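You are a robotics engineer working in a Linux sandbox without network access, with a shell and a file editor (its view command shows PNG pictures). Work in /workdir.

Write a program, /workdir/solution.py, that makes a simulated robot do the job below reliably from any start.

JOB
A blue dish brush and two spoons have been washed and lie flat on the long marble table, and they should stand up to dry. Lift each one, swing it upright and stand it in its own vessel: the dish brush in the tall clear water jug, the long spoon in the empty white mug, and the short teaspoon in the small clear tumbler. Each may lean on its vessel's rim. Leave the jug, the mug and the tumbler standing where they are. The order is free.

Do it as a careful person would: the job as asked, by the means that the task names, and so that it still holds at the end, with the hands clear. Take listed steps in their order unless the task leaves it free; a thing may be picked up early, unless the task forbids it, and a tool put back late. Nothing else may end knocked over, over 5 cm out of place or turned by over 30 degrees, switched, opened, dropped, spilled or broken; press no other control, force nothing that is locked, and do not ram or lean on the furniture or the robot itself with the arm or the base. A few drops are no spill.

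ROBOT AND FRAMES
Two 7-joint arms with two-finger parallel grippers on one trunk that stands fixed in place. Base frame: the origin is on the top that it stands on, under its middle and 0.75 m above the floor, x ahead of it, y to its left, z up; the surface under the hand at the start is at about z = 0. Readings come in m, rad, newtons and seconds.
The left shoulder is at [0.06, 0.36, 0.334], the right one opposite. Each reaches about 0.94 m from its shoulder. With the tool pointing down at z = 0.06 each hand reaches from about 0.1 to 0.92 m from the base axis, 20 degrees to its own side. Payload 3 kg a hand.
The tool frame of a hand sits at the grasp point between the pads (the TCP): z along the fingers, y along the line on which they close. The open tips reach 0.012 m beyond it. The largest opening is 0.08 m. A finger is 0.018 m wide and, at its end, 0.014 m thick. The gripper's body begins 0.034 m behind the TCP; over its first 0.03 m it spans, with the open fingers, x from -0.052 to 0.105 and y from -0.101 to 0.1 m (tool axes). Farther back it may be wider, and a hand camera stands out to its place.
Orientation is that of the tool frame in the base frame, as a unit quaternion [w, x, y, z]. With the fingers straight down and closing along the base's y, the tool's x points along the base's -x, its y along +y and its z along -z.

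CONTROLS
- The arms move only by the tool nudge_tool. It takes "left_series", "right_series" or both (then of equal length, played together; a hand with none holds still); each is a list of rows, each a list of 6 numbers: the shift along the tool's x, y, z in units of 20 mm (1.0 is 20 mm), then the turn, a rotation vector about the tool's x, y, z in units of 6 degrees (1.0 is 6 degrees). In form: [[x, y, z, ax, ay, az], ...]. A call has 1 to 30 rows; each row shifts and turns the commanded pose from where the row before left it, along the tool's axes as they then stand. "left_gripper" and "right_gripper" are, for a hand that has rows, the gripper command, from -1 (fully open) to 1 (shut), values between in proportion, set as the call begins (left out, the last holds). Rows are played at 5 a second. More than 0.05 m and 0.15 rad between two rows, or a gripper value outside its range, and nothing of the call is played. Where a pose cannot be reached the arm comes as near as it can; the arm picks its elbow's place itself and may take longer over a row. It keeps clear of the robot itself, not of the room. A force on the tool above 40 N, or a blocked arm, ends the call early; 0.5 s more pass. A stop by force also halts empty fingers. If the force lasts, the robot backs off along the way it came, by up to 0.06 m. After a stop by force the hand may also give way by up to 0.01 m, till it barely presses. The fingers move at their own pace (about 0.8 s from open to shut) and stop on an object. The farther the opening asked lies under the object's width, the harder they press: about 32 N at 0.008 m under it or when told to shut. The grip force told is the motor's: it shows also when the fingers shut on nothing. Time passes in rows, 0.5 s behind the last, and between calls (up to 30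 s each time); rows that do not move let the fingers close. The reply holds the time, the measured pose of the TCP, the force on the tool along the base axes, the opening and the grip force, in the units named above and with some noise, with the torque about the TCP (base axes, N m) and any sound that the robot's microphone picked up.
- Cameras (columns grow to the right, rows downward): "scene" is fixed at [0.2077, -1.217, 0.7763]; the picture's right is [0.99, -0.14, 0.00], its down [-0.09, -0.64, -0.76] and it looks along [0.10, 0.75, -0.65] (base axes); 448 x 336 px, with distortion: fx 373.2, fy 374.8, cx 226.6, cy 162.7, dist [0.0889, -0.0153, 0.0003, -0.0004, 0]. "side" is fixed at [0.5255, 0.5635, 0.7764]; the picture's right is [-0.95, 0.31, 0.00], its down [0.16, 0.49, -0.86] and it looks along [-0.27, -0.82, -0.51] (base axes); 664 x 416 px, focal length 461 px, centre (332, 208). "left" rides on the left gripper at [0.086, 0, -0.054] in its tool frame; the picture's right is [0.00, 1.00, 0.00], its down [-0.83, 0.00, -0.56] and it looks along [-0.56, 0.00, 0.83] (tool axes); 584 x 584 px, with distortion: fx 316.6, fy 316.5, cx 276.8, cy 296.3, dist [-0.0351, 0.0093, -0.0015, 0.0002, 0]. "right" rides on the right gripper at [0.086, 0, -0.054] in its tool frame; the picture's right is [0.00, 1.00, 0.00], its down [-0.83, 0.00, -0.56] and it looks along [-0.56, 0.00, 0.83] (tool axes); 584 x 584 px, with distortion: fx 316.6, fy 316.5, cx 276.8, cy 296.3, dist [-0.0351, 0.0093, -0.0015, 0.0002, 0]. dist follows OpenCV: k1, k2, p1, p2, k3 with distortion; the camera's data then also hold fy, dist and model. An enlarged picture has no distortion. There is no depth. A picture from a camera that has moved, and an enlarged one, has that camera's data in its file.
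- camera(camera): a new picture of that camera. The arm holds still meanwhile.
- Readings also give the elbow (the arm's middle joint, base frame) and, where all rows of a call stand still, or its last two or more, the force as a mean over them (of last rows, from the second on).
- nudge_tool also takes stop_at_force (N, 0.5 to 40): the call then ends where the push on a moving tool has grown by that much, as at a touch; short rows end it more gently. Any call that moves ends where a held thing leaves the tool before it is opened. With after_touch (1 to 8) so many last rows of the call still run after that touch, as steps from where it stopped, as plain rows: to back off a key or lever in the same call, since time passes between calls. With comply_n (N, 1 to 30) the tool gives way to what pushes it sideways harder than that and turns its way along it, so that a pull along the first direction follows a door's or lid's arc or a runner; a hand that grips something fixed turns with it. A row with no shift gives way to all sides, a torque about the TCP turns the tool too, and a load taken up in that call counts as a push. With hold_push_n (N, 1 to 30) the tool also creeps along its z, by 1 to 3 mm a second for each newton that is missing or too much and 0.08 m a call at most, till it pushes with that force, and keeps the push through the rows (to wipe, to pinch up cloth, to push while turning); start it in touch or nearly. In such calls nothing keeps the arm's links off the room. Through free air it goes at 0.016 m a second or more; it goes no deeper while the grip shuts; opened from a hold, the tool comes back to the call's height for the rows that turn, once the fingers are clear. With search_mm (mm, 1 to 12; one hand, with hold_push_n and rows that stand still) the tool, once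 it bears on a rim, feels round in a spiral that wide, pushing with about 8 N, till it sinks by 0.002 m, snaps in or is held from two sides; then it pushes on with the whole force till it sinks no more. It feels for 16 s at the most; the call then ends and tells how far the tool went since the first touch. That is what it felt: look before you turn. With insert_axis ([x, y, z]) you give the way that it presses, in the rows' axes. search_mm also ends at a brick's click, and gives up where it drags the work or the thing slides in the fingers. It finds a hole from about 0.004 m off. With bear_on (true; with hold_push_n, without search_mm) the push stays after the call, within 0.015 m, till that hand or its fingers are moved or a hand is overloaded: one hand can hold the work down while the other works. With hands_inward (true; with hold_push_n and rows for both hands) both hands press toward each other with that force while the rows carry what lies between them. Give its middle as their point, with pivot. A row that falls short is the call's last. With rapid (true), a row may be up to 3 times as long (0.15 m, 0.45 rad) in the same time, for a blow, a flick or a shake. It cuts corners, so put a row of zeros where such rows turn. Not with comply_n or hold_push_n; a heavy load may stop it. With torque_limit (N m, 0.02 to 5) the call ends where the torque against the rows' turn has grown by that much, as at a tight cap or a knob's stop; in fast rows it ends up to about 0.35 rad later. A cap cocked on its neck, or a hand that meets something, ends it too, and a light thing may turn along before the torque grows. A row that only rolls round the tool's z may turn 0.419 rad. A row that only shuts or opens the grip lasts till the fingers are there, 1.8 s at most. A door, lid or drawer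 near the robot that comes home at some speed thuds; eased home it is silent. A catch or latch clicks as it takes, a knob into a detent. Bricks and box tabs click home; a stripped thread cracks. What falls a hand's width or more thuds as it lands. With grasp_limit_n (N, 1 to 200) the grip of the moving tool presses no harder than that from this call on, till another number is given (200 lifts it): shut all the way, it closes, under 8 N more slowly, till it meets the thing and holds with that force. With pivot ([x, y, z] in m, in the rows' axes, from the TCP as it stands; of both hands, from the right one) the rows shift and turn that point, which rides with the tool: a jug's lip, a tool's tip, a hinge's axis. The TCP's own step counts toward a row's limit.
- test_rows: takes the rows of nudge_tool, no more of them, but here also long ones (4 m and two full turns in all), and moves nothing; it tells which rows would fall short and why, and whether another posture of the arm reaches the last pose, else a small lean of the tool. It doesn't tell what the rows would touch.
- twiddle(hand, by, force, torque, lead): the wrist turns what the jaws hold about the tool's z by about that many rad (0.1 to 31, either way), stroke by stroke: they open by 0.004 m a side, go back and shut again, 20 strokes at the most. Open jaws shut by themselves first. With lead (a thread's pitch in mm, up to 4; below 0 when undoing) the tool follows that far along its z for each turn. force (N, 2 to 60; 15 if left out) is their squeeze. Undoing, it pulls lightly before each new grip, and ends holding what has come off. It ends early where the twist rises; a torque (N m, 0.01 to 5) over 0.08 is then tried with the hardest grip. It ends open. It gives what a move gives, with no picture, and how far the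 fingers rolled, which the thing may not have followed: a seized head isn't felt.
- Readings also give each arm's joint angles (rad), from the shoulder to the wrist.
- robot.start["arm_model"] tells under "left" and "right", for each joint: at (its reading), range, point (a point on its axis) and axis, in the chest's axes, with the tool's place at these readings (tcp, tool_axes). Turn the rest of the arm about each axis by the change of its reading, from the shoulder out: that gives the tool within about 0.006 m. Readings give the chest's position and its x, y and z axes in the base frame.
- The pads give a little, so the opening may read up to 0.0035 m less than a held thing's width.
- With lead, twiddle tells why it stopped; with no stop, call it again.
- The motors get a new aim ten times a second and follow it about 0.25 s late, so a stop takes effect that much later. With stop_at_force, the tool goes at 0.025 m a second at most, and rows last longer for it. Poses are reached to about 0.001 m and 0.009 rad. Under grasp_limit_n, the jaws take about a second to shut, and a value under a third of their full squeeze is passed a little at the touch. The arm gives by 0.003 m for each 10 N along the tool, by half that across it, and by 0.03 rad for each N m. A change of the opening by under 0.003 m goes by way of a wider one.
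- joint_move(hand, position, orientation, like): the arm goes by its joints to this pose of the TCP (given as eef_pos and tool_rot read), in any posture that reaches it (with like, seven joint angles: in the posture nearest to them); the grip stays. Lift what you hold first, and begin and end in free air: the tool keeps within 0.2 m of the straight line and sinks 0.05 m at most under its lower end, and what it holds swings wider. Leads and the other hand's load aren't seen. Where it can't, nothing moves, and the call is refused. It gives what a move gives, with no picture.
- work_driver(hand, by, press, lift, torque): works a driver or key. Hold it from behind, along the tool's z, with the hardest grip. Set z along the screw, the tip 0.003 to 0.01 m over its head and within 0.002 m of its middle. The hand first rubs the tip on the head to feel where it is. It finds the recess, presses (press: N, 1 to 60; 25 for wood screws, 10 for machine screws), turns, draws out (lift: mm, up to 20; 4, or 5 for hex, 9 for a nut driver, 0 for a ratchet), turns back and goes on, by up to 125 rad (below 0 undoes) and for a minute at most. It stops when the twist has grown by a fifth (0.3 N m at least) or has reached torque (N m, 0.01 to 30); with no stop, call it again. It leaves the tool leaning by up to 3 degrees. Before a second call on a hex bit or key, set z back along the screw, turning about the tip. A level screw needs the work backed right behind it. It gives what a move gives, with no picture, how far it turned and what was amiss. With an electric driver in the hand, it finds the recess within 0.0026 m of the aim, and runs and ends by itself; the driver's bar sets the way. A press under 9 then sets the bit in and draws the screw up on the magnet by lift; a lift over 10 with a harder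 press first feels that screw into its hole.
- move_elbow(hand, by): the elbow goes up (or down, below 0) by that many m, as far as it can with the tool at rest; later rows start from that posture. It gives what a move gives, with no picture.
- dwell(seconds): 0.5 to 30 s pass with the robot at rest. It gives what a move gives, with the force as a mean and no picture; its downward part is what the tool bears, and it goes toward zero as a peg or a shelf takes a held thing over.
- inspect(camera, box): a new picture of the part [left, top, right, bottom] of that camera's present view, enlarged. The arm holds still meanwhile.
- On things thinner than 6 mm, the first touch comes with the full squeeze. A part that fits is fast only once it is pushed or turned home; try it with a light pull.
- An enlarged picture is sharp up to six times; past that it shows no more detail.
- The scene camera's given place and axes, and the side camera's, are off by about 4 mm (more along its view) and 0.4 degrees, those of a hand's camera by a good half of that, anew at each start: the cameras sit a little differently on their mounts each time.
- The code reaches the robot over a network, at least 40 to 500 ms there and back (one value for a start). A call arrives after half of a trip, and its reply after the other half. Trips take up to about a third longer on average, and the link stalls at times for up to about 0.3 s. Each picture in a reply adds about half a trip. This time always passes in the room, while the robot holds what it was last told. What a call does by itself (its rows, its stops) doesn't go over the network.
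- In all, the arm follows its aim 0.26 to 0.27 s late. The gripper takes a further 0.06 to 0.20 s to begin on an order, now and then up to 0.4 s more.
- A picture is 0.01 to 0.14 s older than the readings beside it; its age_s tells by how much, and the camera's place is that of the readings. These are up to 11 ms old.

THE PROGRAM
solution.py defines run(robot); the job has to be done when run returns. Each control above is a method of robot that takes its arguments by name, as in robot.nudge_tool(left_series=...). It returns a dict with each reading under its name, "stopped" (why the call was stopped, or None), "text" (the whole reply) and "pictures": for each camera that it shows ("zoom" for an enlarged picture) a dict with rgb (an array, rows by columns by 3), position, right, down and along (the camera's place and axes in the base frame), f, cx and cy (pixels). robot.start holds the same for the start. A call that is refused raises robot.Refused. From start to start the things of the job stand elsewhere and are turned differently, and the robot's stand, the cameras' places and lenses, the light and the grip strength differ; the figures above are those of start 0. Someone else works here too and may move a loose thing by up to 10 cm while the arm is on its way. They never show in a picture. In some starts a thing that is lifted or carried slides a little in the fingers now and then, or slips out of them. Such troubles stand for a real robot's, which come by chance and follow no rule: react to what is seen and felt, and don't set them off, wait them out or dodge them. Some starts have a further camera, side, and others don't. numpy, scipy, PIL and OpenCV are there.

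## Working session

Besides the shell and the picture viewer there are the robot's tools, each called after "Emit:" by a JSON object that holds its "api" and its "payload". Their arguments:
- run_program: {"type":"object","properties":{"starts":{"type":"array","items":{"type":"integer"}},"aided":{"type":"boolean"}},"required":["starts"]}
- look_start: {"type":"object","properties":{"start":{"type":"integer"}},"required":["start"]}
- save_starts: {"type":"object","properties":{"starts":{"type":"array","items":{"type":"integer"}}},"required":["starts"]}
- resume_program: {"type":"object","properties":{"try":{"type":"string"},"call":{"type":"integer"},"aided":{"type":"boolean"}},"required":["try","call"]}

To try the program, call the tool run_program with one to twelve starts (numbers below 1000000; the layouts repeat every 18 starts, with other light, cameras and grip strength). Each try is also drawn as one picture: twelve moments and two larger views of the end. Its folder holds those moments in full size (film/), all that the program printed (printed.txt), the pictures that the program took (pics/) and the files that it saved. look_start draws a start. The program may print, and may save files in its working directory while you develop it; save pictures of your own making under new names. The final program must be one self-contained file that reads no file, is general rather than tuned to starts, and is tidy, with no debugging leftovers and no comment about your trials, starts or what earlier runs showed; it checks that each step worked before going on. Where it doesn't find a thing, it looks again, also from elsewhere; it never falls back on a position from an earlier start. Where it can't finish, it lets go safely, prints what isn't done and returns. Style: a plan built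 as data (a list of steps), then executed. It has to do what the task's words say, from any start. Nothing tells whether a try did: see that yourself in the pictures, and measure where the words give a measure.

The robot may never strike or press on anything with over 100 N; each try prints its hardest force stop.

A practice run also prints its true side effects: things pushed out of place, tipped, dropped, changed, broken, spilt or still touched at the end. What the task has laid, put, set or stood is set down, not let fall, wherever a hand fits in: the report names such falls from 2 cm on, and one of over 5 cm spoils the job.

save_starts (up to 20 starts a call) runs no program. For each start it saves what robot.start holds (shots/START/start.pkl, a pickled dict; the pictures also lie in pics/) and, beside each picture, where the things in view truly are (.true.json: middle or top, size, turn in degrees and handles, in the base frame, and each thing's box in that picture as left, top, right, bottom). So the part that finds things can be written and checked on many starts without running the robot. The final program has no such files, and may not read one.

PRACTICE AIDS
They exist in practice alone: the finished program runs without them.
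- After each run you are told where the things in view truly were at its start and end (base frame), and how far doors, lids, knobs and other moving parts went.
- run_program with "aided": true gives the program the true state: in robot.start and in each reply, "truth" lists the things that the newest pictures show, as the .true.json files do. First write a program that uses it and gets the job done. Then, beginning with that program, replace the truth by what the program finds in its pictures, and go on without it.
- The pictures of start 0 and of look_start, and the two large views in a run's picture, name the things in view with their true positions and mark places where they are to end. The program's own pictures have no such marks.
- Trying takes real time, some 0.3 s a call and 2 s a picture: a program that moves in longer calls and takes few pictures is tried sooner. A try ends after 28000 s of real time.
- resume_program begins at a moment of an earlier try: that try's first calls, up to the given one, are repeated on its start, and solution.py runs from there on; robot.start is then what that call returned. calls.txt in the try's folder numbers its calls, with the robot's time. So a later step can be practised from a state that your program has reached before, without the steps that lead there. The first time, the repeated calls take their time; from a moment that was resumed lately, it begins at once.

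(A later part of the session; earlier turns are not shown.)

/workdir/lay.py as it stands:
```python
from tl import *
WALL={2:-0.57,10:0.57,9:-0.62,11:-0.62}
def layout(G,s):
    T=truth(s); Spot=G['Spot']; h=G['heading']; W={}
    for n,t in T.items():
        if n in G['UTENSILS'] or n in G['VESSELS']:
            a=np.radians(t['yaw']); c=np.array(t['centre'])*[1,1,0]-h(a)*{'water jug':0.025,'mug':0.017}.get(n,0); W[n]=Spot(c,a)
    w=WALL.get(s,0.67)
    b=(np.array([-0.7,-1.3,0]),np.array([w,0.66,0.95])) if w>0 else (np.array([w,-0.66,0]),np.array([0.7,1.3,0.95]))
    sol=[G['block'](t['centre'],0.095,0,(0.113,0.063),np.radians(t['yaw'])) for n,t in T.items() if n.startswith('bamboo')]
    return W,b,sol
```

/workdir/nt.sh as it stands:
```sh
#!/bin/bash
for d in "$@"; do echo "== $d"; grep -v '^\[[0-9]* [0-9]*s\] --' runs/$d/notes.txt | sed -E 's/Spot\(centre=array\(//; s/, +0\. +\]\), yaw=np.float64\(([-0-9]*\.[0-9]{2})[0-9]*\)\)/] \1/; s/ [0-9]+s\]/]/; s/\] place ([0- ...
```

Emit:
{"api": "run_program", "payload": {"starts": [19,27,24,25], "aided": true}}

```text
start 19: the program ran to its end; ended at 667 s after 298 calls; force stops 0; side effects: none; picture: runs/024_start19/film.png
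truly, at the start (base frame, m): dish brush middle [0.141, -0.559, 0.02], turned -116.0 degrees; water jug middle [0.588, -0.756, 0.105], turned -164.0 degrees; spoon middle [0.085, -0.131, 0.009], turned 163.0 degrees; mug middle [0.611, -0.503, 0.048], turned -41.0 degrees; teaspoon middle [0.054, -0.277, 0.007], turned -176.0 degrees; tumbler middle [0.431, -0.384, 0.046], turned 12.0 degrees
truly, at the end (base frame, m): dish brush middle [0.583, -0.755, 0.127], turned 13.0 degrees; water jug middle [0.588, -0.756, 0.105], turned -164.0 degrees; spoon middle [0.623, -0.494, 0.083], turned 170.0 degrees; mug middle [0.611, -0.503, 0.048], turned -40.0 degrees; teaspoon middle [0.053, -0.21, 0.007], turned -165.0 degrees; tumbler middle [0.431, -0.384, 0.046], turned 12.0 degrees
NOT DONE teaspoon

start 27: the program ran to its end; ended at 371 s after 250 calls; force stops 0; side effects: none; picture: runs/024_start27/film.png
truly, at the start (base frame, m): dish brush middle [-0.132, 0.705, 0.02], turned 21.0 degrees; water jug middle [-0.535, 0.703, 0.105], turned -15.0 degrees; spoon middle [-0.005, 0.185, 0.009], turned 33.0 degrees; mug middle [-0.586, 0.548, 0.048], turned 94.0 degrees; teaspoon middle [-0.044, 0.425, 0.007], turned 77.0 degrees; tumbler middle [-0.28, 0.503, 0.046], turned 178.0 degrees
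truly, at the end (base frame, m): dish brush middle [-0.532, 0.723, 0.127], turned -154.0 degrees; water jug middle [-0.535, 0.703, 0.105], turned -15.0 degrees; spoon middle [-0.604, 0.548, 0.083], turned -44.0 degrees; mug middle [-0.586, 0.548, 0.048], turned 94.0 degrees; teaspoon middle [-0.277, 0.488, 0.066], turned 111.0 degrees; tumbler middle [-0.28, 0.503, 0.046], turned 178.0 degrees

start 24: the program ran to its end; ended at 743 s after 414 calls; force stops 0; side effects: spoon on the floor; picture: runs/024_start24/film.png
truly, at the start (base frame, m): dish brush middle [0.227, -0.58, 0.02], turned -11.0 degrees; water jug middle [0.55, -0.779, 0.105], turned -155.0 degrees; spoon middle [0.231, -0.183, 0.009], turned 142.0 degrees; mug middle [0.603, -0.595, 0.048], turned 48.0 degrees; teaspoon middle [-0.065, -0.462, 0.007], turned 81.0 degrees; tumbler middle [0.413, -0.441, 0.046], turned -122.0 degrees
truly, at the end (base frame, m): dish brush middle [0.561, -0.741, 0.127], turned -71.0 degrees; water jug middle [0.55, -0.779, 0.105], turned -155.0 degrees; spoon middle [0.611, -0.625, 0.083], turned 139.0 degrees; mug middle [0.603, -0.595, 0.048], turned 49.0 degrees; teaspoon middle [0.16, -0.368, -0.742], turned -152.0 degrees; tumbler middle [0.413, -0.441, 0.046], turned -122.0 degrees; tissue middle [0.407, -0.2, 0.068]; bamboo lid middle [0.41, -0.2, 0.085], turned -93.0 degrees; tissue box middle [0.41, -0.2, 0.041], turned -93.0 degrees; microfibre cloth middle [0.293, 0.045, 0.007]; bamboo lid middle [0.585, -0.13, 0.085], turned -88.0 degrees; tissue box middle [0.585, -0.13, 0.041], turned -88.0 degrees
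NOT DONE teaspoon

start 25: the program ran to its end; ended at 284 s after 167 calls; force stops 0; side effects: none; picture: runs/024_start25/film.png
truly, at the start (base frame, m): dish brush middle [0.254, -0.601, 0.02], turned 39.0 degrees; water jug middle [0.606, -0.579, 0.105], turned 180.0 degrees; spoon middle [0.073, -0.224, 0.009], turned 144.0 degrees; mug middle [0.505, -0.31, 0.048], turned -51.0 degrees; teaspoon middle [0.164, -0.022, 0.007], turned -89.0 degrees; tumbler middle [0.594, -0.144, 0.046], turned 27.0 degrees; bamboo lid middle [0.41, 0.0, 0.085], turned -93.0 degrees; tissue middle [0.407, 0.0, 0.068]; bamboo lid middle [0.585, 0.07, 0.085], turned -88.0 degrees
truly, at the end (base frame, m): dish brush middle [0.602, -0.579, 0.127], turned -2.0 degrees; water jug middle [0.606, -0.579, 0.105], turned 180.0 degrees; spoon middle [0.467, -0.29, 0.083], turned -26.0 degrees; mug middle [0.505, -0.31, 0.048], turned -51.0 degrees; teaspoon middle [0.607, -0.145, 0.067], turned 177.0 degrees; tumbler middle [0.594, -0.144, 0.046], turned 27.0 degrees
```

```bash
cd /workdir; cat > keep.sh <<'E'
#!/bin/bash
# keep.sh RUN : copy saved pictures of all starts of a run
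for d in /workdir/runs/$1_start*; do s=${d##*start}; mkdir -p /workdir/data/$1_$s; cp $d/s[0-9][0-9][0-9].png $d/sights.pkl /workdir/data/$1_$s/ 2>/dev/null; done
E
chmod +x keep.sh; ./keep.sh 024; ./nt.sh 024_start19 024_start27 024_start24 024_start25
```

```text
== 024_start19
[25] boxes 4
[25] drag right teaspoon 6.6272 [ 0.12  -0.224  0.032] [ 0.782  0.272 -0.561] [0.   0.08 0.  ]
[35] TEST right hand would fall short: row 4 (row 4: the arm would meet the robot's body; short by 0.025 m and 0.0 rad; another po
[35] SETBACK the right hand cannot follow its way
[36] lift right spoon (1.8, 0.022, 0.785, 1.0, 0.209) 5.3591
[52] width 0.0115 0.0003
[53] STOP nudge_tool stopped in row 12 (right hand): the held thing left the tool; the commanded pose is now the measured one
[53] SETBACK the spoon slipped out of the fingers
[59] shift right brush (0.12, 0.099, -0.0, -1.0, 0.0) skim [ 0.181, -0.628] -2.46 9.2881
[72] width 0.022 -0.0003
[77] lift right brush (0.0, 0.025, 0.785, 1.0, 0.0) 3.1929
[95] width 0.0239 0.0002
[99] seat brush back 0.030 pitch 0.8 x 0.0059 y -0.0012 tilt 45
[99] place 3.2671
[105] seat brush back 0.030 pitch -0.6 x 0.0019 y -0.0012 tilt 97
[113] floor 0.0058
[118] drag left teaspoon 6.428 [ 0.172 -0.271  0.02 ] [ 0.651 -0.018 -0.759] [0.031 0.074 0.   ]
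[131] TEST left hand would fall short: row 4 (row 4: the arm would meet the robot's body; short by 0.005 m and 0.0 rad; another po
[131] SETBACK the left hand cannot follow its way
[132] lift right spoon (1.0, 0.036, 0.681, 1.0, 0.0) 4.7469
[153] width 0.0105 0.0002
[157] seat spoon back 0.034 pitch 1.1 x 0.0005 y -0.0006 tilt 48
[157] place 2.1728
[164] seat spoon back 0.034 pitch 0.9 x -0.0001 y -0.0001 tilt 88
[172] floor -0.003
[177] drag left teaspoon 2.8594 [ 0.096 -0.223  0.022] [ 0.797  0.069 -0.6  ] [0.   0.08 0.  ]
[187] TEST left hand would fall short: row 4 (row 4: the arm would meet the robot's body; short by 0.008 m and 0.0 rad; another po
[187] SETBACK the left hand cannot follow its way
[188] drag left teaspoon 3.5434 [ 0.11  -0.222  0.027] [ 0.8    0.172 -0.575] [0.   0.08 0.  ]
[197] touch -0.0011
[204] lift left teaspoon (0.6, 0.017, 0.785, 1.0, 0.0) 3.7618
[224] SETBACK the left arm does not keep to its way
[225] lift left teaspoon (0.0, 0.028, 0.785, 1.0, 0.0) 4.9371
[251] width 0.0072 0.0004
[252] SETBACK the left hand did not get through: it fell short
[254] SETBACK the left hand did not get through: it fell short
[261] lift left teaspoon (0.0, 0.028, 0.785, 1.0, 0.0) 3.5556
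[265] TEST left hand would fall short: row 2, 3, 4, 5, 6 (row 2: the arm would meet the robot's body; short by 0.015 m and 0.0 rad
[265] SETBACK the left hand cannot follow its way
[266] lift left teaspoon (1.0, 0.028, 0.681, 1.0, 0.0) 5.7416
[273] TEST left hand would fall short: row 5 (row 5: the arm would meet the robot's body; short by 0.008 m and 0.0 rad; no clear p
[273] SETBACK the left hand cannot follow its way
[274] lift left teaspoon (0.6, 0.017, 0.785, 1.0, 0.0) 6.0585
[289] SETBACK the left arm does not keep to its way
[290] lift left teaspoon (0.6, 0.017, 0.785, 1.0, 0.0) 7.7194
[297] SETBACK the left arm does not keep to its way
== 024_start27
[22] boxes 3
[22] drag left teaspoon 3.6903 [-0.005  0.525  0.037] [ 0.82  -0.296 -0.489] [-0.074  0.031  0.   ]
[33] touch -0.0038
[43] shift left teaspoon (2.645, 0.078, -0.785, -1.0, 0.209) HIGH [0.024, 0.639] 3.92 18.4583
[50] REFUSED joint_move it found no way there; nothing moved
[55] REFUSED joint_move it found no way there; nothing moved
[61] REFUSED joint_move it found no way there; nothing moved
[62] TEST left hand would fall short: row 1, 2 (row 1: the arm would meet the robot's body; short by 0.006 m and 0.052 rad; anothe
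[62] SETBACK the left hand did not get through: it found no way
[63] lift left spoon (1.2, 0.036, 0.785, 1.0, -0.209) 4.5705
[80] width 0.0102 0.0002
[84] seat spoon back 0.034 pitch 1.8 x 0.0001 y -0.0005 tilt 43
[84] place 3.5576
[91] seat spoon back 0.034 pitch 2.3 x -0.0001 y -0.0002 tilt 96
[99] floor -0.0027
[104] lift left brush (0.0, 0.025, 0.785, 1.0, 0.0) 3.4824
[123] width 0.0237 0.0003
[124] STOP nudge_tool stopped in row 14 (left hand): the held thing left the tool; the commanded pose is now the measured one
[124] SETBACK the brush slipped out of the fingers
[131] shift left teaspoon (3.77, 0.078, -0.873, -1.0, 0.419) skim [-0.011,  0.591] 3.49 16.4445
[143] width 0.0041 0.0002
[148] SETBACK the teaspoon is not where it was
[154] lift left brush (2.2, 0.025, 0.681, 1.0, -0.209) 3.9502
[161] SETBACK the brush is not where it was
[167] lift left teaspoon (1.2, 0.028, 0.785, 1.0, 0.209) 6.3457
[184] width 0.0018 -0.0
[188] seat teaspoon back 0.028 pitch 50.7 x -0.0003 y 0.0031 tilt 87
[188] place 2.9674
[194] seat teaspoon back 0.028 pitch 50.0 x 0.0003 y 0.0031 tilt 96
[202] floor -0.0021
[207] lift left brush (0.0, 0.025, 0.785, 1.0, 0.0) 3.4525
[224] width 0.0236 0.0004
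[228] seat brush back 0.030 pitch 0.9 x 0.0063 y -0.0014 tilt 45
[228] place 4.041
[234] seat brush back 0.030 pitch -0.8 x 0.0020 y -0.0007 tilt 97
[242] floor 0.0102
== 024_start24
[24] boxes 3
[24] lift right teaspoon (0.0, 0.028, 0.785, 1.0, 0.0) 1.7834
[37] width 0.0072 0.0003
[40] STOP nudge_tool stopped in row 4 (right hand): the held thing left the tool; the commanded pose is now the measured one
[40] SETBACK the teaspoon slipped out of the fingers
[47] shift left spoon (0.45, 0.091, -0.175, -1.0, 0.0) skim [ 0.127, -0.123] 3.78 8.8764
[63] width 0.0066 0.0002
[68] lift right spoon (0.0, 0.036, 0.785, 1.0, 0.0) 1.5572
[87] width 0.0103 0.0001
[91] seat spoon back 0.036 pitch 0.2 x 0.0008 y 0.0000 tilt 43
[91] place 1.1266
[101] seat spoon back 0.035 pitch 1.1 x -0.0003 y -0.0001 tilt 89
[109] floor -0.0034
[114] shift right brush (0.45, 0.119, 0.175, -1.0, 0.0) skim [ 0.227, -0.66 ] 0.24 8.1306
[128] width 0.0194 None
[133] lift right brush (0.0, 0.025, 0.785, 1.0, 0.0) 2.6135
[148] width 0.0233 0.0002
[152] seat brush back 0.030 pitch 0.7 x 0.0063 y -0.0005 tilt 45
[152] place 2.9854
[161] seat brush back 0.030 pitch -0.3 x 0.0020 y -0.0001 tilt 91
[168] floor 0.0014
[173] shift left teaspoon (1.7, 0.018, 0.349, -1.0, 0.0) skim [ 0.089, -0.149] -2.65 11.1091
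[194] width 0.0 0.0002
[194] SETBACK the fingers shut beside the teaspoon
[203] shift right teaspoon (1.73, 0.008, 0.175, -1.0, 0.0) skim [ 0.16 , -0.538] -3.08 13.6823
[225] width 0.0 0.0003
[225] SETBACK the fingers shut beside the teaspoon
[238] shift left teaspoon (1.7, 0.018, 0.349, -1.0, 0.0) skim [ 0.16 , -0.198] -2.21 13.4472
[253] REFUSED joint_move it found no way there; nothing moved
[277] width 0.0 0.0004
[277] SETBACK the fingers shut beside the teaspoon
[288] shift right teaspoon (1.73, 0.008, 0.175, -1.0, 0.0) skim [ 0.16 , -0.598] -3.08 14.1628
[300] SETBACK the left arm does not keep to its way
[301] shift right teaspoon (1.73, 0.008, 0.175, -1.0, 0.0) skim [ 0.16 , -0.598] -3.08 14.1628
[311] SETBACK the left arm does not keep to its way
[312] shift right teaspoon (1.73, 0.008, 0.175, -1.0, 0.0) skim [ 0.16 , -0.598] -3.08 14.1629
[337] width 0.0 0.0002
[337] SETBACK the fingers shut beside the teaspoon
[353] shift left teaspoon (2.98, 0.008, 0.349, -1.0, 0.209) skim [ 0.089, -0.149] -2.65 15.8013
[372] width 0.0 0.0001
[372] SETBACK the fingers shut beside the teaspoon
[384] shift right teaspoon (1.73, 0.008, 0.175, -1.0, 0.0) skim [ 0.107, -0.206] -2.65 15.9494
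[411] width 0.0 0.0003
[411] SETBACK the fingers shut beside the teaspoon
== 024_start25
[26] boxes 2
[26] lift right teaspoon (0.0, 0.028, 0.785, 1.0, 0.0) 1.8598
[39] width 0.0076 0.0002
[43] seat teaspoon back 0.028 pitch 1.3 x -0.0005 y -0.0006 tilt 43
[43] place 1.3104
[50] seat teaspoon back 0.028 pitch 1.5 x 0.0003 y -0.0001 tilt 89
[58] floor -0.0021
[63] drag left spoon 1.1237 [-0.02  -0.17   0.042] [ 0.021 -0.433 -0.901] [0.074 0.031 0.   ]
[77] touch -0.0018
[89] lift left spoon (1.2, 0.036, 0.785, 1.0, 0.209) 2.8579
[104] width 0.0019 0.0002
[108] seat spoon back 0.038 pitch 2.0 x 0.0041 y -0.0040 tilt 98
[108] place 1.2428
[113] seat spoon back 0.038 pitch 0.0 x 0.0014 y -0.0033 tilt 99
[121] floor -0.0038
[126] lift right brush (0.0, 0.025, 0.785, 1.0, 0.0) 1.5939
[142] width 0.0239 0.0004
[146] seat brush back 0.030 pitch 0.1 x 0.0061 y -0.0000 tilt 46
[146] place 3.7425
[155] seat brush back 0.030 pitch -0.9 x 0.0011 y -0.0004 tilt 97
[162] floor -0.0006
```

```bash
cd /workdir; cat rl.py; python3 rl.py 024_start24 34 46 teaspoon | cut -c1-260; python3 - <<'E'
import json
for s in (19,27,24,25):
    pass
E
```

```text
import json,sys,numpy as np
np.set_printoptions(precision=3,suppress=True,linewidth=220)
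d,a,b=sys.argv[1],int(sys.argv[2]),int(sys.argv[3]); names=sys.argv[4:]
for l in open(f'runs/{d}/log.jsonl'):
    e=json.loads(l)
    if not a<=e['n']<=b: continue
    if 'refused' in e: print(e['n'],e['call'],'REFUSED',e['refused']); continue
    r=e['reply']; kw=e['kw']
    arm=kw.get('hand') or kw.get('camera') or ('left' if 'left_series' in kw else 'right')
    s=f"{e['n']} {e['call'][:6]} {arm[0]} "
    if arm+'_series' in kw: s+=f"rows {len(kw[arm+'_series'])} g {kw.get(arm+'_gripper')} f {kw.get('stop_at_force')} "
    if arm+'_eef_pos' in r: s+=f"t {r['time']} p {np.array(r[arm+'_eef_pos'])} w {r[arm+'_grip_width']} ff {r[arm+'_finger_force']} F {r[arm+'_force']} q {np.round(r[arm+'_joint angles'],2).tolist() if '-q' in names else ''}"
    if r.get('stopped'): s+=' STOP '+r['stopped'][:70]
    for k in r:
        if 'sound' in k or 'heard' in k: s+=f' {k}={r[k]}'
    print(s)
    for t in r.get('truth',[]):
        if t['name'] in names: print('      ',t['name'],t['centre'],'yaw',t['yaw'],'tilt',t['tilt'],{k:v for k,v in t.items() if k not in('name','centre','yaw','tilt','handles','box','size')} or '')
34 nudge_ r rows 4 g None f 3 t 57.0 p [-0.072 -0.503  0.02 ] w 0.0325 ff 0.1 F [0.1, -0.2, -0.4] q 
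       teaspoon [-0.065, -0.462, 0.007] yaw 81.0 tilt 0 {'foot_top_z': [0.0, 0.014]}
35 nudge_ r rows 5 g None f 3 t 58.8 p [-0.071 -0.504  0.015] w 0.0325 ff 0.1 F [0.3, -0.4, 1.1] q  STOP stopped in row 5 (right hand): the force on the tool changed by as muc
       teaspoon [-0.065, -0.462, 0.007] yaw 81.0 tilt 0 {'foot_top_z': [0.0, 0.014]}
36 camera r 
       teaspoon [-0.065, -0.462, 0.007] yaw 81.0 tilt 0 {'foot_top_z': [0.0, 0.014]}
37 nudge_ r rows 3 g 1.0 f None t 61.1 p [-0.071 -0.504  0.015] w 0.0072 ff 35.8 F [-0.3, 0.6, 0.3] q 
       teaspoon [-0.065, -0.462, 0.007] yaw 81.0 tilt 0 {'foot_top_z': [0.0, 0.015]}
38 nudge_ r rows 9 g None f None t 63.7 p [-0.072 -0.503  0.086] w 0.0081 ff 3.6 F [-0.1, 0.2, -0.1] q 
       teaspoon [-0.067, -0.47, 0.048] yaw 81.0 tilt 43 {'foot_top_z': [-0.005, 0.102]}
39 nudge_ r rows 3 g 1.0 f None t 65.1 p [-0.072 -0.503  0.086] w 0.007 ff 36.2 F [0.4, -0.3, 0.7] q 
       teaspoon [-0.067, -0.47, 0.048] yaw 82.0 tilt 44 {'foot_top_z': [-0.006, 0.102]}
40 nudge_ r rows 4 g None f None t 66.8 p [-0.072 -0.502  0.125] w 0.0 ff 28.0 F [0.9, -0.8, -0.5] q  STOP stopped in row 4 (right hand): the held thing left the tool; the comma
       teaspoon [-0.185, -0.517, -0.415] yaw -19.0 tilt 115 {'foot_top_z': [-0.454, -0.375]}
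41 nudge_ r rows 3 g 0.19999999999999996 f None t 68.6 p [-0.072 -0.502  0.125] w 0.0321 ff 0.0 F [-0.4, -0.2, -0.6] q 
       teaspoon [0.16, -0.368, -0.742] yaw -152.0 tilt 176 {'foot_top_z': [-0.753, -0.731]}
42 joint_ r t 70.5 p [-0.057 -0.605  0.234] w 0.0321 ff 0.0 F [0.6, -0.2, 0.0] q 
       teaspoon [0.16, -0.368, -0.742] yaw -152.0 tilt 176 {'foot_top_z': [-0.753, -0.731]}
43 joint_ r t 72.0 p [ 0.019 -0.652  0.373] w 0.0321 ff 0.1 F [0.1, -0.4, -1.2] q 
       teaspoon [0.16, -0.368, -0.742] yaw -152.0 tilt 176 {'foot_top_z': [-0.753, -0.731]}
44 camera r 
       teaspoon [0.16, -0.368, -0.742] yaw -152.0 tilt 176 {'foot_top_z': [-0.753, -0.731]}
45 joint_ r t 74.3 p [ 0.011 -0.636  0.358] w 0.0321 ff 0.1 F [-0.1, -0.8, -0.2] q 
       teaspoon [0.16, -0.368, -0.742] yaw -152.0 tilt 176 {'foot_top_z': [-0.753, -0.731]}
46 joint_ r t 75.7 p [ 0.002 -0.628  0.35 ] w 0.0321 ff 0.0 F [0.4, -0.8, 0.4] q 
       teaspoon [0.16, -0.368, -0.742] yaw -152.0 tilt 176 {'foot_top_z': [-0.753, -0.731]}
```

View /workdir/runs/024_start24/film.png

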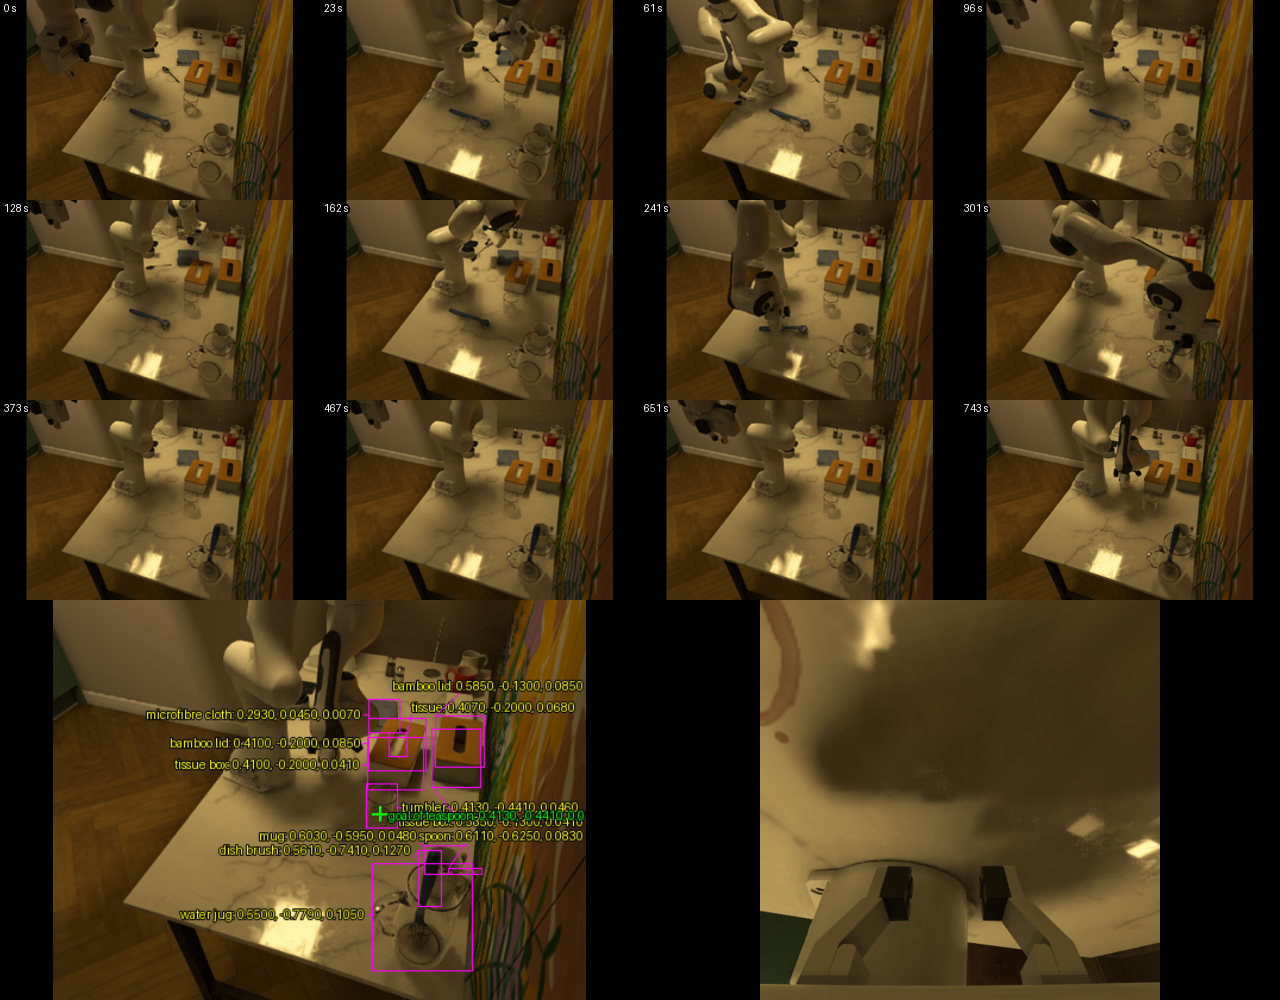

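```bash
cd /workdir; grep -E 'TEST|REFUSED' runs/024_start19/notes.txt runs/024_start27/notes.txt | cut -c1-260; python3 rl.py 024_start19 196 256 -q | cut -c1-200 | grep -v camera
```

```text
runs/024_start19/notes.txt:[35 102s] TEST right hand would fall short: row 4 (row 4: the arm would meet the robot's body; short by 0.025 m and 0.0 rad; another posture of the arm reaches the last pose)
runs/024_start19/notes.txt:[131 386s] TEST left hand would fall short: row 4 (row 4: the arm would meet the robot's body; short by 0.005 m and 0.0 rad; another posture of the arm reaches the last pose)
runs/024_start19/notes.txt:[187 543s] TEST left hand would fall short: row 4 (row 4: the arm would meet the robot's body; short by 0.008 m and 0.0 rad; another posture of the arm reaches the last pose)
runs/024_start19/notes.txt:[265 786s] TEST left hand would fall short: row 2, 3, 4, 5, 6 (row 2: the arm would meet the robot's body; short by 0.015 m and 0.0 rad; no clear posture reaches the last pose from here; it does with the tool turned 
runs/024_start19/notes.txt:[273 804s] TEST left hand would fall short: row 5 (row 5: the arm would meet the robot's body; short by 0.008 m and 0.0 rad; no clear posture reaches the last pose from here; it does with the tool turned by [-0.192, 
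runs/024_start27/notes.txt:[50 139s] REFUSED joint_move it found no way there; nothing moved
runs/024_start27/notes.txt:[55 148s] REFUSED joint_move it found no way there; nothing moved
runs/024_start27/notes.txt:[61 159s] REFUSED joint_move it found no way there; nothing moved
runs/024_start27/notes.txt:[62 159s] TEST left hand would fall short: row 1, 2 (row 1: the arm would meet the robot's body; short by 0.006 m and 0.052 rad; another posture of the arm reaches the last pose)
196 nudge_ l rows 1 g None f 3 t 377.1 p [ 0.111 -0.222  0.032] w 0.0799 ff 0.0 F [-0.1, 0.1, 0.5] q [1.18, 0.78, 0.09, 1.84, 1.03, 1.09, 0.81]
197 nudge_ l rows 13 g None f 3 t 379.2 p [ 0.111 -0.223  0.026] w 0.0799 ff 0.0 F [-0.2, 0.2, 2.3] q [1.17, 0.79, 0.09, 1.83, 1.03, 1.08, 0.8] STOP stopped in row 6 (left hand): the force on the tool
198 nudge_ l rows 18 g None f 15 t 383.8 p [ 0.109 -0.141  0.026] w 0.0799 ff 0.1 F [0.3, 0.1, 0.8] q [1.11, 0.66, 0.1, 2.11, 1.07, 1.05, 0.66]
199 nudge_ l rows 4 g None f None t 385.5 p [ 0.109 -0.142  0.077] w 0.0799 ff 0.1 F [0.5, 0.5, 0.6] q [1.1, 0.52, 0.11, 2.16, 1.04, 1.09, 0.74]
200 joint_ l t 387.3 p [ 0.192 -0.172  0.181] w 0.0799 ff 0.1 F [-1.0, -0.6, -0.7] q [1.23, 0.4, -0.16, 2.01, 0.95, 1.31, 0.72]
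201 joint_ l t 388.9 p [ 0.263 -0.164  0.303] w 0.0799 ff 0.0 F [0.0, 0.3, -0.7] q [1.31, 0.28, -0.39, 1.87, 0.84, 1.52, 0.72]
203 joint_ l t 391.3 p [ 0.288 -0.182  0.359] w 0.0799 ff 0.0 F [1.2, -0.3, 0.1] q [1.16, 0.23, -0.22, 1.76, 0.71, 1.48, 1.07]
205 nudge_ l rows 3 g 0.19999999999999996 f None t 395.4 p [ 0.288 -0.182  0.359] w 0.0314 ff 0.1 F [-0.3, 0.0, -0.5] q [1.16, 0.23, -0.22, 1.76, 0.71, 1.48, 1.07]
206 joint_ l t 408.9 p [ 0.47  -0.051  0.438] w 0.0314 ff 0.0 F [-0.3, 0.2, 0.0] q [1.05, -0.01, -0.34, 1.85, 0.28, 1.22, 1.19]
207 joint_ l t 410.9 p [0.578 0.124 0.557] w 0.0314 ff 0.0 F [0.1, 0.3, -0.4] q [0.69, -0.26, -0.22, 1.95, -0.14, 0.94, 1.3]
208 joint_ l t 413.4 p [0.582 0.293 0.692] w 0.0314 ff 0.0 F [0.2, 0.1, 0.3] q [0.45, -0.51, -0.22, 2.05, -0.57, 0.66, 1.43]
209 joint_ l t 415.8 p [0.495 0.405 0.803] w 0.0314 ff 0.1 F [0.5, 0.7, -0.3] q [0.18, -0.75, -0.2, 2.15, -0.96, 0.37, 1.53]
210 joint_ l t 417.6 p [0.372 0.438 0.856] w 0.0314 ff 0.0 F [0.0, -0.9, 0.4] q [-0.04, -1.0, -0.21, 2.24, -1.4, 0.12, 1.65]
211 joint_ l t 419.2 p [0.267 0.419 0.835] w 0.0314 ff 0.1 F [0.8, 0.6, 0.3] q [-0.21, -1.27, -0.22, 2.36, -1.81, -0.11, 1.71]
212 joint_ l t 420.9 p [0.197 0.398 0.754] w 0.0314 ff 0.0 F [-0.6, -0.7, 0.2] q [-0.52, -1.5, -0.23, 2.45, -2.22, -0.44, 1.83]
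213 joint_ l t 422.6 p [0.061 0.543 0.848] w 0.0314 ff 0.1 F [0.2, -0.4, 0.5] q [-0.7, -1.3, -0.48, 2.09, -2.33, -0.43, 1.82]
214 joint_ l t 424.3 p [-0.147  0.619  0.885] w 0.0314 ff 0.1 F [0.4, 1.2, -0.1] q [-0.92, -1.07, -0.76, 1.74, -2.31, -0.45, 1.69]
215 joint_ l t 426.0 p [-0.363  0.557  0.894] w 0.0314 ff 0.1 F [0.3, 0.6, -0.1] q [-1.08, -0.88, -1.02, 1.37, -2.42, -0.44, 1.7]
216 joint_ l t 427.6 p [-0.426  0.613  0.817] w 0.0314 ff 0.0 F [0.3, -0.1, -0.4] q [-1.34, -0.54, -1.11, 1.46, -2.49, -0.3, 1.64]
217 joint_ l t 429.3 p [-0.541  0.561  0.697] w 0.0314 ff 0.0 F [0.3, -0.4, 0.3] q [-1.64, -0.17, -1.22, 1.54, -2.5, -0.19, 1.57]
218 joint_ l t 431.3 p [-0.625  0.394  0.58 ] w 0.0314 ff 0.0 F [0.7, 0.5, -0.6] q [-1.88, 0.22, -1.38, 1.6, -2.55, -0.09, 1.55]
219 joint_ l t 432.9 p [-0.617  0.161  0.502] w 0.0314 ff 0.0 F [-0.2, 0.3, -0.3] q [-2.18, 0.55, -1.5, 1.7, -2.43, 0.04, 1.32]
220 joint_ l t 435.4 p [-0.51  -0.051  0.478] w 0.0314 ff 0.0 F [0.0, 0.5, -0.5] q [-2.45, 0.92, -1.64, 1.79, -2.41, 0.15, 1.21]
221 joint_ l t 437.7 p [-0.464 -0.08   0.63 ] w 0.0314 ff 0.1 F [0.5, 0.6, 0.4] q [-2.44, 0.95, -1.8, 1.8, -2.12, 0.49, 1.18]
222 joint_ l t 442.9 p [-0.47  -0.054  0.701] w 0.0314 ff 0.0 F [-0.7, 0.5, -0.9] q [-2.41, 0.89, -1.83, 1.71, -1.82, 0.58, 1.06]
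223 joint_ l t 448.8 p [-0.39  -0.046  0.783] w 0.0314 ff 0.1 F [-0.1, 0.3, -0.1] q [-2.45, 0.99, -1.93, 1.72, -1.67, 0.86, 0.68]
224 joint_ l t 450.4 p [-0.319  0.012  0.844] w 0.0314 ff 0.0 F [-0.1, 0.5, -0.1] q [-2.47, 1.08, -2.02, 1.73, -1.55, 1.15, 0.32]
225 nudge_ l rows 3 g 0.19999999999999996 f None t 451.9 p [-0.319  0.012  0.844] w 0.0314 ff 0.0 F [-0.4, -0.1, -0.3] q [-2.47, 1.08, -2.02, 1.73, -1.55, 1.15, 0.32]
226 nudge_ l rows 3 g 0.19999999999999996 f None t 455.0 p [-0.319  0.012  0.844] w 0.0314 ff 0.1 F [-0.4, -0.1, -0.7] q [-2.47, 1.08, -2.02, 1.73, -1.55, 1.15, 0.32]
227 joint_ l t 470.0 p [-0.347 -0.102  0.659] w 0.0314 ff 0.1 F [-0.2, 0.7, 0.1] q [-2.35, 0.68, -1.74, 1.86, -1.51, 1.04, 0.31]
228 joint_ l t 472.5 p [-0.453 -0.037  0.481] w 0.0314 ff 0.1 F [0.0, 0.3, -0.6] q [-2.22, 0.3, -1.48, 1.99, -1.42, 0.89, 0.3]
229 joint_ l t 474.4 p [-0.536  0.174  0.41 ] w 0.0314 ff 0.0 F [0.8, 0.2, 0.3] q [-2.09, -0.12, -1.21, 2.13, -1.4, 0.78, 0.31]
230 joint_ l t 477.0 p [-0.515  0.414  0.473] w 0.0314 ff 0.1 F [0.0, 0.2, -0.3] q [-1.97, -0.51, -0.94, 2.26, -1.34, 0.66, 0.3]
231 joint_ l t 478.8 p [-0.372  0.567  0.615] w 0.0314 ff 0.0 F [0.4, 0.6, -0.4] q [-1.88, -0.9, -0.65, 2.4, -1.27, 0.51, 0.3]
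232 joint_ l t 482.5 p [-0.165  0.578  0.747] w 0.0314 ff 0.1 F [-0.3, 0.2, -0.3] q [-2.23, -1.2, -0.08, 2.64, 0.05, 0.1, -0.62]
233 joint_ l t 495.3 p [-0.042  0.627  0.823] w 0.0314 ff 0.1 F [0.5, 0.2, 0.7] q [-1.97, -1.17, 0.01, 2.52, -0.02, 0.03, -0.38]
234 joint_ l t 496.9 p [0.1   0.617 0.889] w 0.0314 ff 0.1 F [-0.3, 0.1, 0.1] q [-1.7, -1.14, 0.11, 2.39, -0.06, -0.03, -0.17]
235 joint_ l t 498.3 p [0.244 0.636 0.819] w 0.0314 ff 0.0 F [-0.3, 0.0, -0.7] q [-1.56, -1.12, 0.3, 2.42, -0.12, 0.13, -0.2]
236 joint_ l t 499.6 p [0.273 0.637 0.797] w 0.0314 ff 0.0 F [-1.3, 0.1, -0.3] q [-1.48, -1.1, 0.31, 2.43, -0.13, 0.16, -0.22]
237 joint_ l t 501.2 p [0.364 0.615 0.71 ] w 0.0314 ff 0.0 F [0.0, -0.8, -0.6] q [-1.18, -1.02, 0.36, 2.52, 0.16, 0.21, -0.52]
238 joint_ l t 503.1 p [0.563 0.512 0.567] w 0.0314 ff 0.1 F [-0.2, -0.1, 0.1] q [-0.92, -0.62, 0.58, 2.42, 0.14, 0.24, -0.09]
239 joint_ l t 505.0 p [0.651 0.277 0.416] w 0.0314 ff 0.0 F [-0.5, 0.3, 0.0] q [-0.65, -0.23, 0.78, 2.33, 0.14, 0.26, 0.32]
240 joint_ l t 507.5 p [0.577 0.001 0.312] w 0.0314 ff 0.1 F [0.8, 0.8, -0.1] q [-0.37, 0.15, 0.99, 2.23, 0.2, 0.28, 0.69]
241 joint_ l t 509.2 p [ 0.366 -0.153  0.198] w 0.0314 ff 0.1 F [0.6, -0.3, -0.5] q [-0.08, 0.5, 1.06, 2.23, 0.13, 0.42, 1.06]
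242 joint_ l t 511.6 p [ 0.095 -0.199  0.133] w 0.0314 ff 0.0 F [0.8, -0.5, 0.6] q [0.24, 0.84, 1.11, 2.21, 0.09, 0.57, 1.39]
243 test_r l rows 6 g None f None 
245 nudge_ l rows 4 g None f None t 514.5 p [ 0.096 -0.2    0.065] w 0.0314 ff 0.0 F [1.5, 0.1, 0.7] q [0.34, 0.96, 0.98, 2.17, 0.05, 0.48, 1.33]
247 nudge_ l rows 9 g None f 4 t 518.1 p [ 0.095 -0.199  0.035] w 0.0314 ff 0.1 F [0.1, -0.3, -0.3] q [0.38, 1.01, 0.92, 2.14, 0.04, 0.45, 1.3]
248 nudge_ l rows 4 g None f 3 t 520.0 p [ 0.095 -0.199  0.019] w 0.0314 ff 0.0 F [-0.1, 0.7, 0.2] q [0.4, 1.04, 0.9, 2.12, 0.03, 0.44, 1.29]
249 nudge_ l rows 5 g None f 3 t 521.8 p [ 0.095 -0.198  0.015] w 0.0314 ff 0.0 F [-0.3, -0.9, 0.0] q [0.41, 1.05, 0.89, 2.12, 0.03, 0.43, 1.28] STOP stopped in row 5 (left hand): the force on the too
251 nudge_ l rows 3 g 1.0 f None t 524.5 p [ 0.095 -0.198  0.015] w 0.0072 ff 24.4 F [-0.6, 0.7, -0.7] q [0.41, 1.05, 0.89, 2.12, 0.03, 0.43, 1.28]
252 nudge_ l rows 9 g None f None t 526.1 p [ 0.094 -0.198  0.019] w 0.0083 ff 3.0 F [-0.8, 0.8, -0.4] q [0.4, 1.04, 0.9, 2.13, 0.04, 0.43, 1.29]
253 nudge_ l rows 3 g 0.19999999999999996 f None t 528.1 p [ 0.094 -0.198  0.019] w 0.0326 ff 0.0 F [0.7, -0.4, 0.7] q [0.4, 1.04, 0.9, 2.13, 0.04, 0.43, 1.29]
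254 nudge_ l rows 4 g None f None t 530.5 p [ 0.094 -0.199  0.067] w 0.0326 ff 0.1 F [-0.3, 0.0, -0.7] q [0.35, 0.94, 0.98, 2.17, 0.08, 0.48, 1.32]
255 nudge_ l rows 3 g 0.18500000000000005 f None t 532.0 p [ 0.094 -0.199  0.067] w 0.0326 ff 0.0 F [-0.7, -0.3, 0.1] q [0.35, 0.94, 0.98, 2.17, 0.08, 0.48, 1.32]
256 joint_ l t 534.0 p [ 0.135 -0.172  0.211] w 0.0326 ff 0.1 F [0.1, -0.2, 0.4] q [-0.08, 0.88, 1.36, 2.24, -0.04, 0.76, 1.16]
```

```bash
cd /workdir; cat mock.py fromlog.py an13.py draw.py
```

```text
import os; os.environ['OMP_NUM_THREADS']=os.environ['OPENBLAS_NUM_THREADS']='1'
from lay import *
import sys,time,io,contextlib,traceback
G=src('kin','cam','body','rig','things','plan','room','sight','dev','job','main'); globals().update(G)
TY={0:-.08,1:-.18,2:.03,3:.22,4:.27,5:.12,6:-.18,7:.02,8:.12,9:.13,10:.22,11:.23,12:-.08,13:.02,14:.12,15:-.08,16:-.18,17:-.08}
class Mock:
    class Refused(Exception): pass
    def __init__(s,k,seed=None):
        s.start=start(k); s.st={a:b for a,b in s.start.items() if a not in('pictures','text')}; s.W=layout(G,k)[0]; s.held=None; s.n=0; s.calls={}; s.done={}
        w=WALL.get(k,0.67); s.table=Table([w-0.38*np.sign(w),TY[k]])
        if seed is not None:
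            rng=np.random.default_rng(seed*100+k)
            for n in rng.choice(list(s.W),2,replace=False):
                for _ in range(200):
                    sp=Spot(s.W[n].centre+heading(rng.uniform(0,7))*rng.uniform(0.04,0.1),s.W[n].yaw+rng.uniform(-.3,.3))
                    pts=np.array([sp.centre+heading(sp.yaw)*p[0] for p in sections(n,9)[0]]) if n in UTENSILS else sp.centre[None]; r=0.02 if n in UTENSILS else VESSELS[n].outer+0.005
                    sol=[x for m in s.W if m!=n for x in solids_of(m,s.W[m])]+Eyes.boxes(None,0,s.table)+[block((0,0),1,0.045),block((.06,.36),1,0.06),block((.06,-.36),1,0.06)]
                    if min(block_distance(pts,x).min() for x in sol)>r and s.table.inset(pts).min()>r: s.W[n]=sp;break
    def setq(s,arm,q):
        R,p=tool_pose(arm,q); s.st[arm+'_joint angles']=list(q); s.st[arm+'_eef_pos']=list(p); s.st[arm+'_tool_rot']=list(np.roll(Rotation.from_matrix(R).as_quat(),1))
    def rep(s,k,stopped=None): s.calls[k]=s.calls.get(k,0)+1; return dict(s.st,stopped=stopped,text='')
    def joint_move(s,hand,position,orientation,like): s.setq(hand,np.array(like)); return s.rep('j')
    def play(s,arm,rows,guard=False):
        q=np.array(s.st[arm+'_joint angles']); R,p=tool_pose(arm,q)
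        for r in rows:
            p=p+R@np.array(r[:3])*0.02; R=R@Rotation.from_rotvec(np.array(r[3:])*np.radians(6)).as_matrix()
            q2=follow(arm,q[None],R[None],p[None])[0]
            if not slack(q2)>0: return q,'short'
            q0,q=q,q2
            if guard and s.held and s.held[2]:
                n,H,_=s.held; T=compose((R,p),inverse(H)); v=dict(zip(UTENSILS,VESSELS))[n]
                if (T[1]+T[0]@section(n,length_of(n))[0])[2]<VESSELS[v].floor-0.0005 and r[2]!=0 and (R@r[:3])[2]<-0.9*np.linalg.norm(r[:3]): return q0,'as much as was asked'
        return q,None
    def test_rows(s,**kw):
        (k,rows),=kw.items(); return {'text':'fall short' if s.play(k[:-7],rows)[1] else ''}
    def nudge_tool(s,**kw):
        arm='left' if 'left_series' in kw else 'right'; g=kw.get(arm+'_gripper'); pose=tool_pose(arm,np.array(s.st[arm+'_joint angles']))
        if g is not None and not (g==1 and s.held):
            s.st[arm+'_grip_width']=0.04*(1-g)
            if g==1:
                for n in UTENSILS:
                    if n not in s.W: continue
                    H=compose(inverse(lying(s.W[n])),pose); pts=sections(n,100)[0]; d=np.linalg.norm(pts-H[1],axis=1)
                    if d.min()<0.034:
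                        back=d.argmin()/99*length_of(n); hang=0.015<back<0.04 and 0.6<H[0][0,2]<0.8
                        a=np.arctan2(H[0][0,1],-H[0][1,1]) if H[0][1,1]<0 else np.arctan2(-H[0][0,1],H[0][1,1]); c=pts[d.argmin()]; T=turned(UP,-a); H=compose((T,c-T@c),H); H=(H[0],H[1]*[1,0,1])
                        s.held=[n,H,None]; s.back=back; s.canhang=hang; s.st[arm+'_grip_width']=0.01
            elif s.held:
                n,H,hung=s.held; T=compose(pose,inverse(H)); s.held=None
                if hung: s.done[n]=T; del s.W[n]
                else: s.W[n]=Spot(T[1]*[1,1,0],np.arctan2(T[0][1,0],T[0][0,0]))
        q,why=s.play(arm,kw[arm+'_series'],'stop_at_force' in kw)
        if s.st[arm+'_grip_width']>.07 and kw.get('stop_at_force')==3 and len(kw[arm+'_series'])>5: why='as much as was asked'; q=np.array(s.st[arm+'_joint angles'])
        if kw.get('stop_at_force')==15:
            n=min(UTENSILS,key=lambda n:np.linalg.norm(s.W[n].centre-pose[1]) if n in s.W else 9); s.W[n]=s.W[n]._replace(centre=s.W[n].centre+(tool_pose(arm,q)[1]-pose[1])*[1,1,0])
        s.setq(arm,q)
        if s.held and not s.held[2] and s.canhang and s.st[arm+'_eef_pos'][2]>0.09:
            s.seat=seat_of(s.held[0],Grasp(0,s.back,np.arcsin(s.held[1][0][0,2]),1,0))
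            if 1: s.seat=s.seat._replace(pitch=0.07)
            s.held[1:]=seat_hold(s.held[0],s.seat),True
        return s.rep('n',why if why!='short' else None)
    def camera(s,camera): s.rep('c'); return {'pictures':{camera:None}}
class Eyes:
    def __init__(s,robot): s.r=robot
    def sight(s,*a): return None
    def boxes(s,sights,table): return [block(table.place([0.12,-0.02]),0.095,0,(0.116,0.066),np.radians(-93)),block(table.place([0.295,0.05]),0.095,0,(0.116,0.066),np.radians(-88))]
    def find(s,name,*a): return s.r.W[name]
    refind=find
    def seat(s,name,*a): return s.r.seat
if __name__=='__main__':
    verbose='-v' in sys.argv
    for a in sys.argv[1:]:
        if a=='-v': continue
        k,*seed=map(int,a.split(':')); r=Mock(k,*seed); G['Eyes']=Eyes; G['spy']=lambda r:r; G['find_table']=lambda s:r.table; LOG['t0']=t0=time.time(); LOG['loud']=1
        out=io.StringIO()
        with contextlib.redirect_stdout(sys.stdout if verbose else out):
            try: G['run'](r)
            except Exception: print('CRASH',traceback.format_exc()[-150:].replace(chr(10),' '))
        L=out.getvalue().split('\n'); o=out.getvalue()
        print(a,'done',len(r.done),r.calls,'%ds'%(time.time()-t0),' | '.join(' '.join(l.split()[3:]).replace('dish brush','brush').split('Spot')[0][:52] for l in L if '] shift' in l or '] drag' in l),sorted(set(l.split('] ')[-1] for l in L if 'SETBACK' in l or 'NOT' in l)),o[o.index('CRASH'):] if 'CRASH' in o else '',flush=True)
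from mock import *
import json
def fromlog(d,n,arm):
    k=int(d.split('start')[1])%18; r=Mock(k); G['Eyes']=Eyes; job=Job(r); sc=job.scene; sc.table=r.table
    sc.clutter=Eyes.boxes(None,0,r.table)+[block(r.table.place([0.16,0.5]),0.27,0,(0.22,0.22))]; sc.choose_parks(); T={}
    for l in open(f'runs/{d}/log.jsonl'):
        e=json.loads(l)
        if e['n']>n: break
        for t in e.get('reply',{}).get('truth',[]): T[t['name']]=t
        if 'left_eef_pos' in e.get('reply',{}): job.rig.state=e['reply']
    for nm in [*UTENSILS,*VESSELS]:
        t=T[nm]; a=np.radians(t['yaw']); sc.spots[nm]=Spot(np.array(t['centre'])*[1,1,0]-heading(a)*{'water jug':0.025,'mug':0.017}.get(nm,0),a)
    for nm,v in zip(UTENSILS,VESSELS):
        if T[nm]['centre'][2]>.05 and np.linalg.norm(sc.spots[nm].centre-sc.spots[v].centre)<.05: del sc.spots[nm]; sc.stood[nm]=stood_solid(nm,VESSELS[v],sc.spots[v].centre)
    sc.arm=arm; job.rig.aim={a:job.rig.pose(a) for a in OTHER}; return job,sc,T
from mock import *
def mkjob(k):
    r=Mock(k); G['Eyes']=Eyes; job=Job(r); sc=job.scene; sc.table=r.table; sc.clutter=Eyes.boxes(None,0,r.table)+[block(r.table.place([0.16,0.5]),0.27,0,(0.22,0.22))]
    sc.choose_parks(); sc.spots=dict(r.W)
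    for a in OTHER: r.setq(a,sc.parks[a])
    job.rig.state=r.rep('x'); sc.arm=sc.arms[0]; return job,sc,r
from lay import *
import sys
G=src('kin','cam','body','rig','things','plan','room'); globals().update(G)
TY={0:-.08,1:-.18,2:.03,3:.22,4:.27,5:.12,6:-.18,7:.02,8:.12,9:.13,10:.22,11:.23,12:-.08,13:.02,14:.12,15:-.08,16:-.18,17:-.08}
def draw(k,S=450):
    W,b,sol=layout(G,k); w=WALL.get(k,0.67); t=Table([w-0.38*np.sign(w),TY[k]])
    im=np.full((int(.86*S),int(1.1*S),3),255,np.uint8)
    P=lambda p:tuple(int(v) for v in ((0.35-t.local(np.r_[p[:2],0])[1])*S,(0.43-t.local(np.r_[p[:2],0])[0])*S))
    cv2.rectangle(im,P(t.place(-t.HALF)),P(t.place(t.HALF)),(0,0,0))
    for y in(-.36,.36):
        for x in np.linspace(-.01,.062,5): cv2.circle(im,P(np.array([x,y])),int(.104*S),(255,200,200),-1)
        cv2.circle(im,P(np.array([.06,y])),int(.06*S),(200,0,0))
    cv2.circle(im,P(np.zeros(2)),int(.045*S),(200,0,0)); cv2.line(im,P(np.array([-.1,0])),P(np.array([.06,0])),(200,100,0),int(.06*S))
    for s in [block(t.place([0.12,-0.02]),0.095,0,(0.116,0.066),np.radians(-93)),block(t.place([0.295,0.05]),0.095,0,(0.116,0.066),np.radians(-88))]:
        cv2.polylines(im,[np.array([P(np.r_[s[:2],0]+heading(s[6])*a*s[4]+heading(s[6]+np.pi/2)*b*s[5]) for a,b in((1,1),(1,-1),(-1,-1),(-1,1))])],True,(255,128,0))
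    for n,s in W.items():
        if n in VESSELS:
            v=VESSELS[n]; cv2.circle(im,P(s.centre),int(v.outer*S),(0,150,0),2); cv2.line(im,P(s.centre),P(s.centre+heading(s.yaw)*v.handle),(0,150,0),2); cv2.putText(im,n[0],P(s.centre),0,.5,(0,0,0))
        else:
            p,wd,_=sections(n,40)
            for a,r in zip(p,wd): cv2.circle(im,P(s.centre+heading(s.yaw)*a[0]),max(1,int(r*S)),(0,0,255) if 'brush' in n else (80,80,80),-1)
    cv2.putText(im,str(k),(5,20),0,.7,(0,0,0),2); return im
if __name__=='__main__':
    show(grid([draw(int(k)) for k in sys.argv[1:]],3))
```

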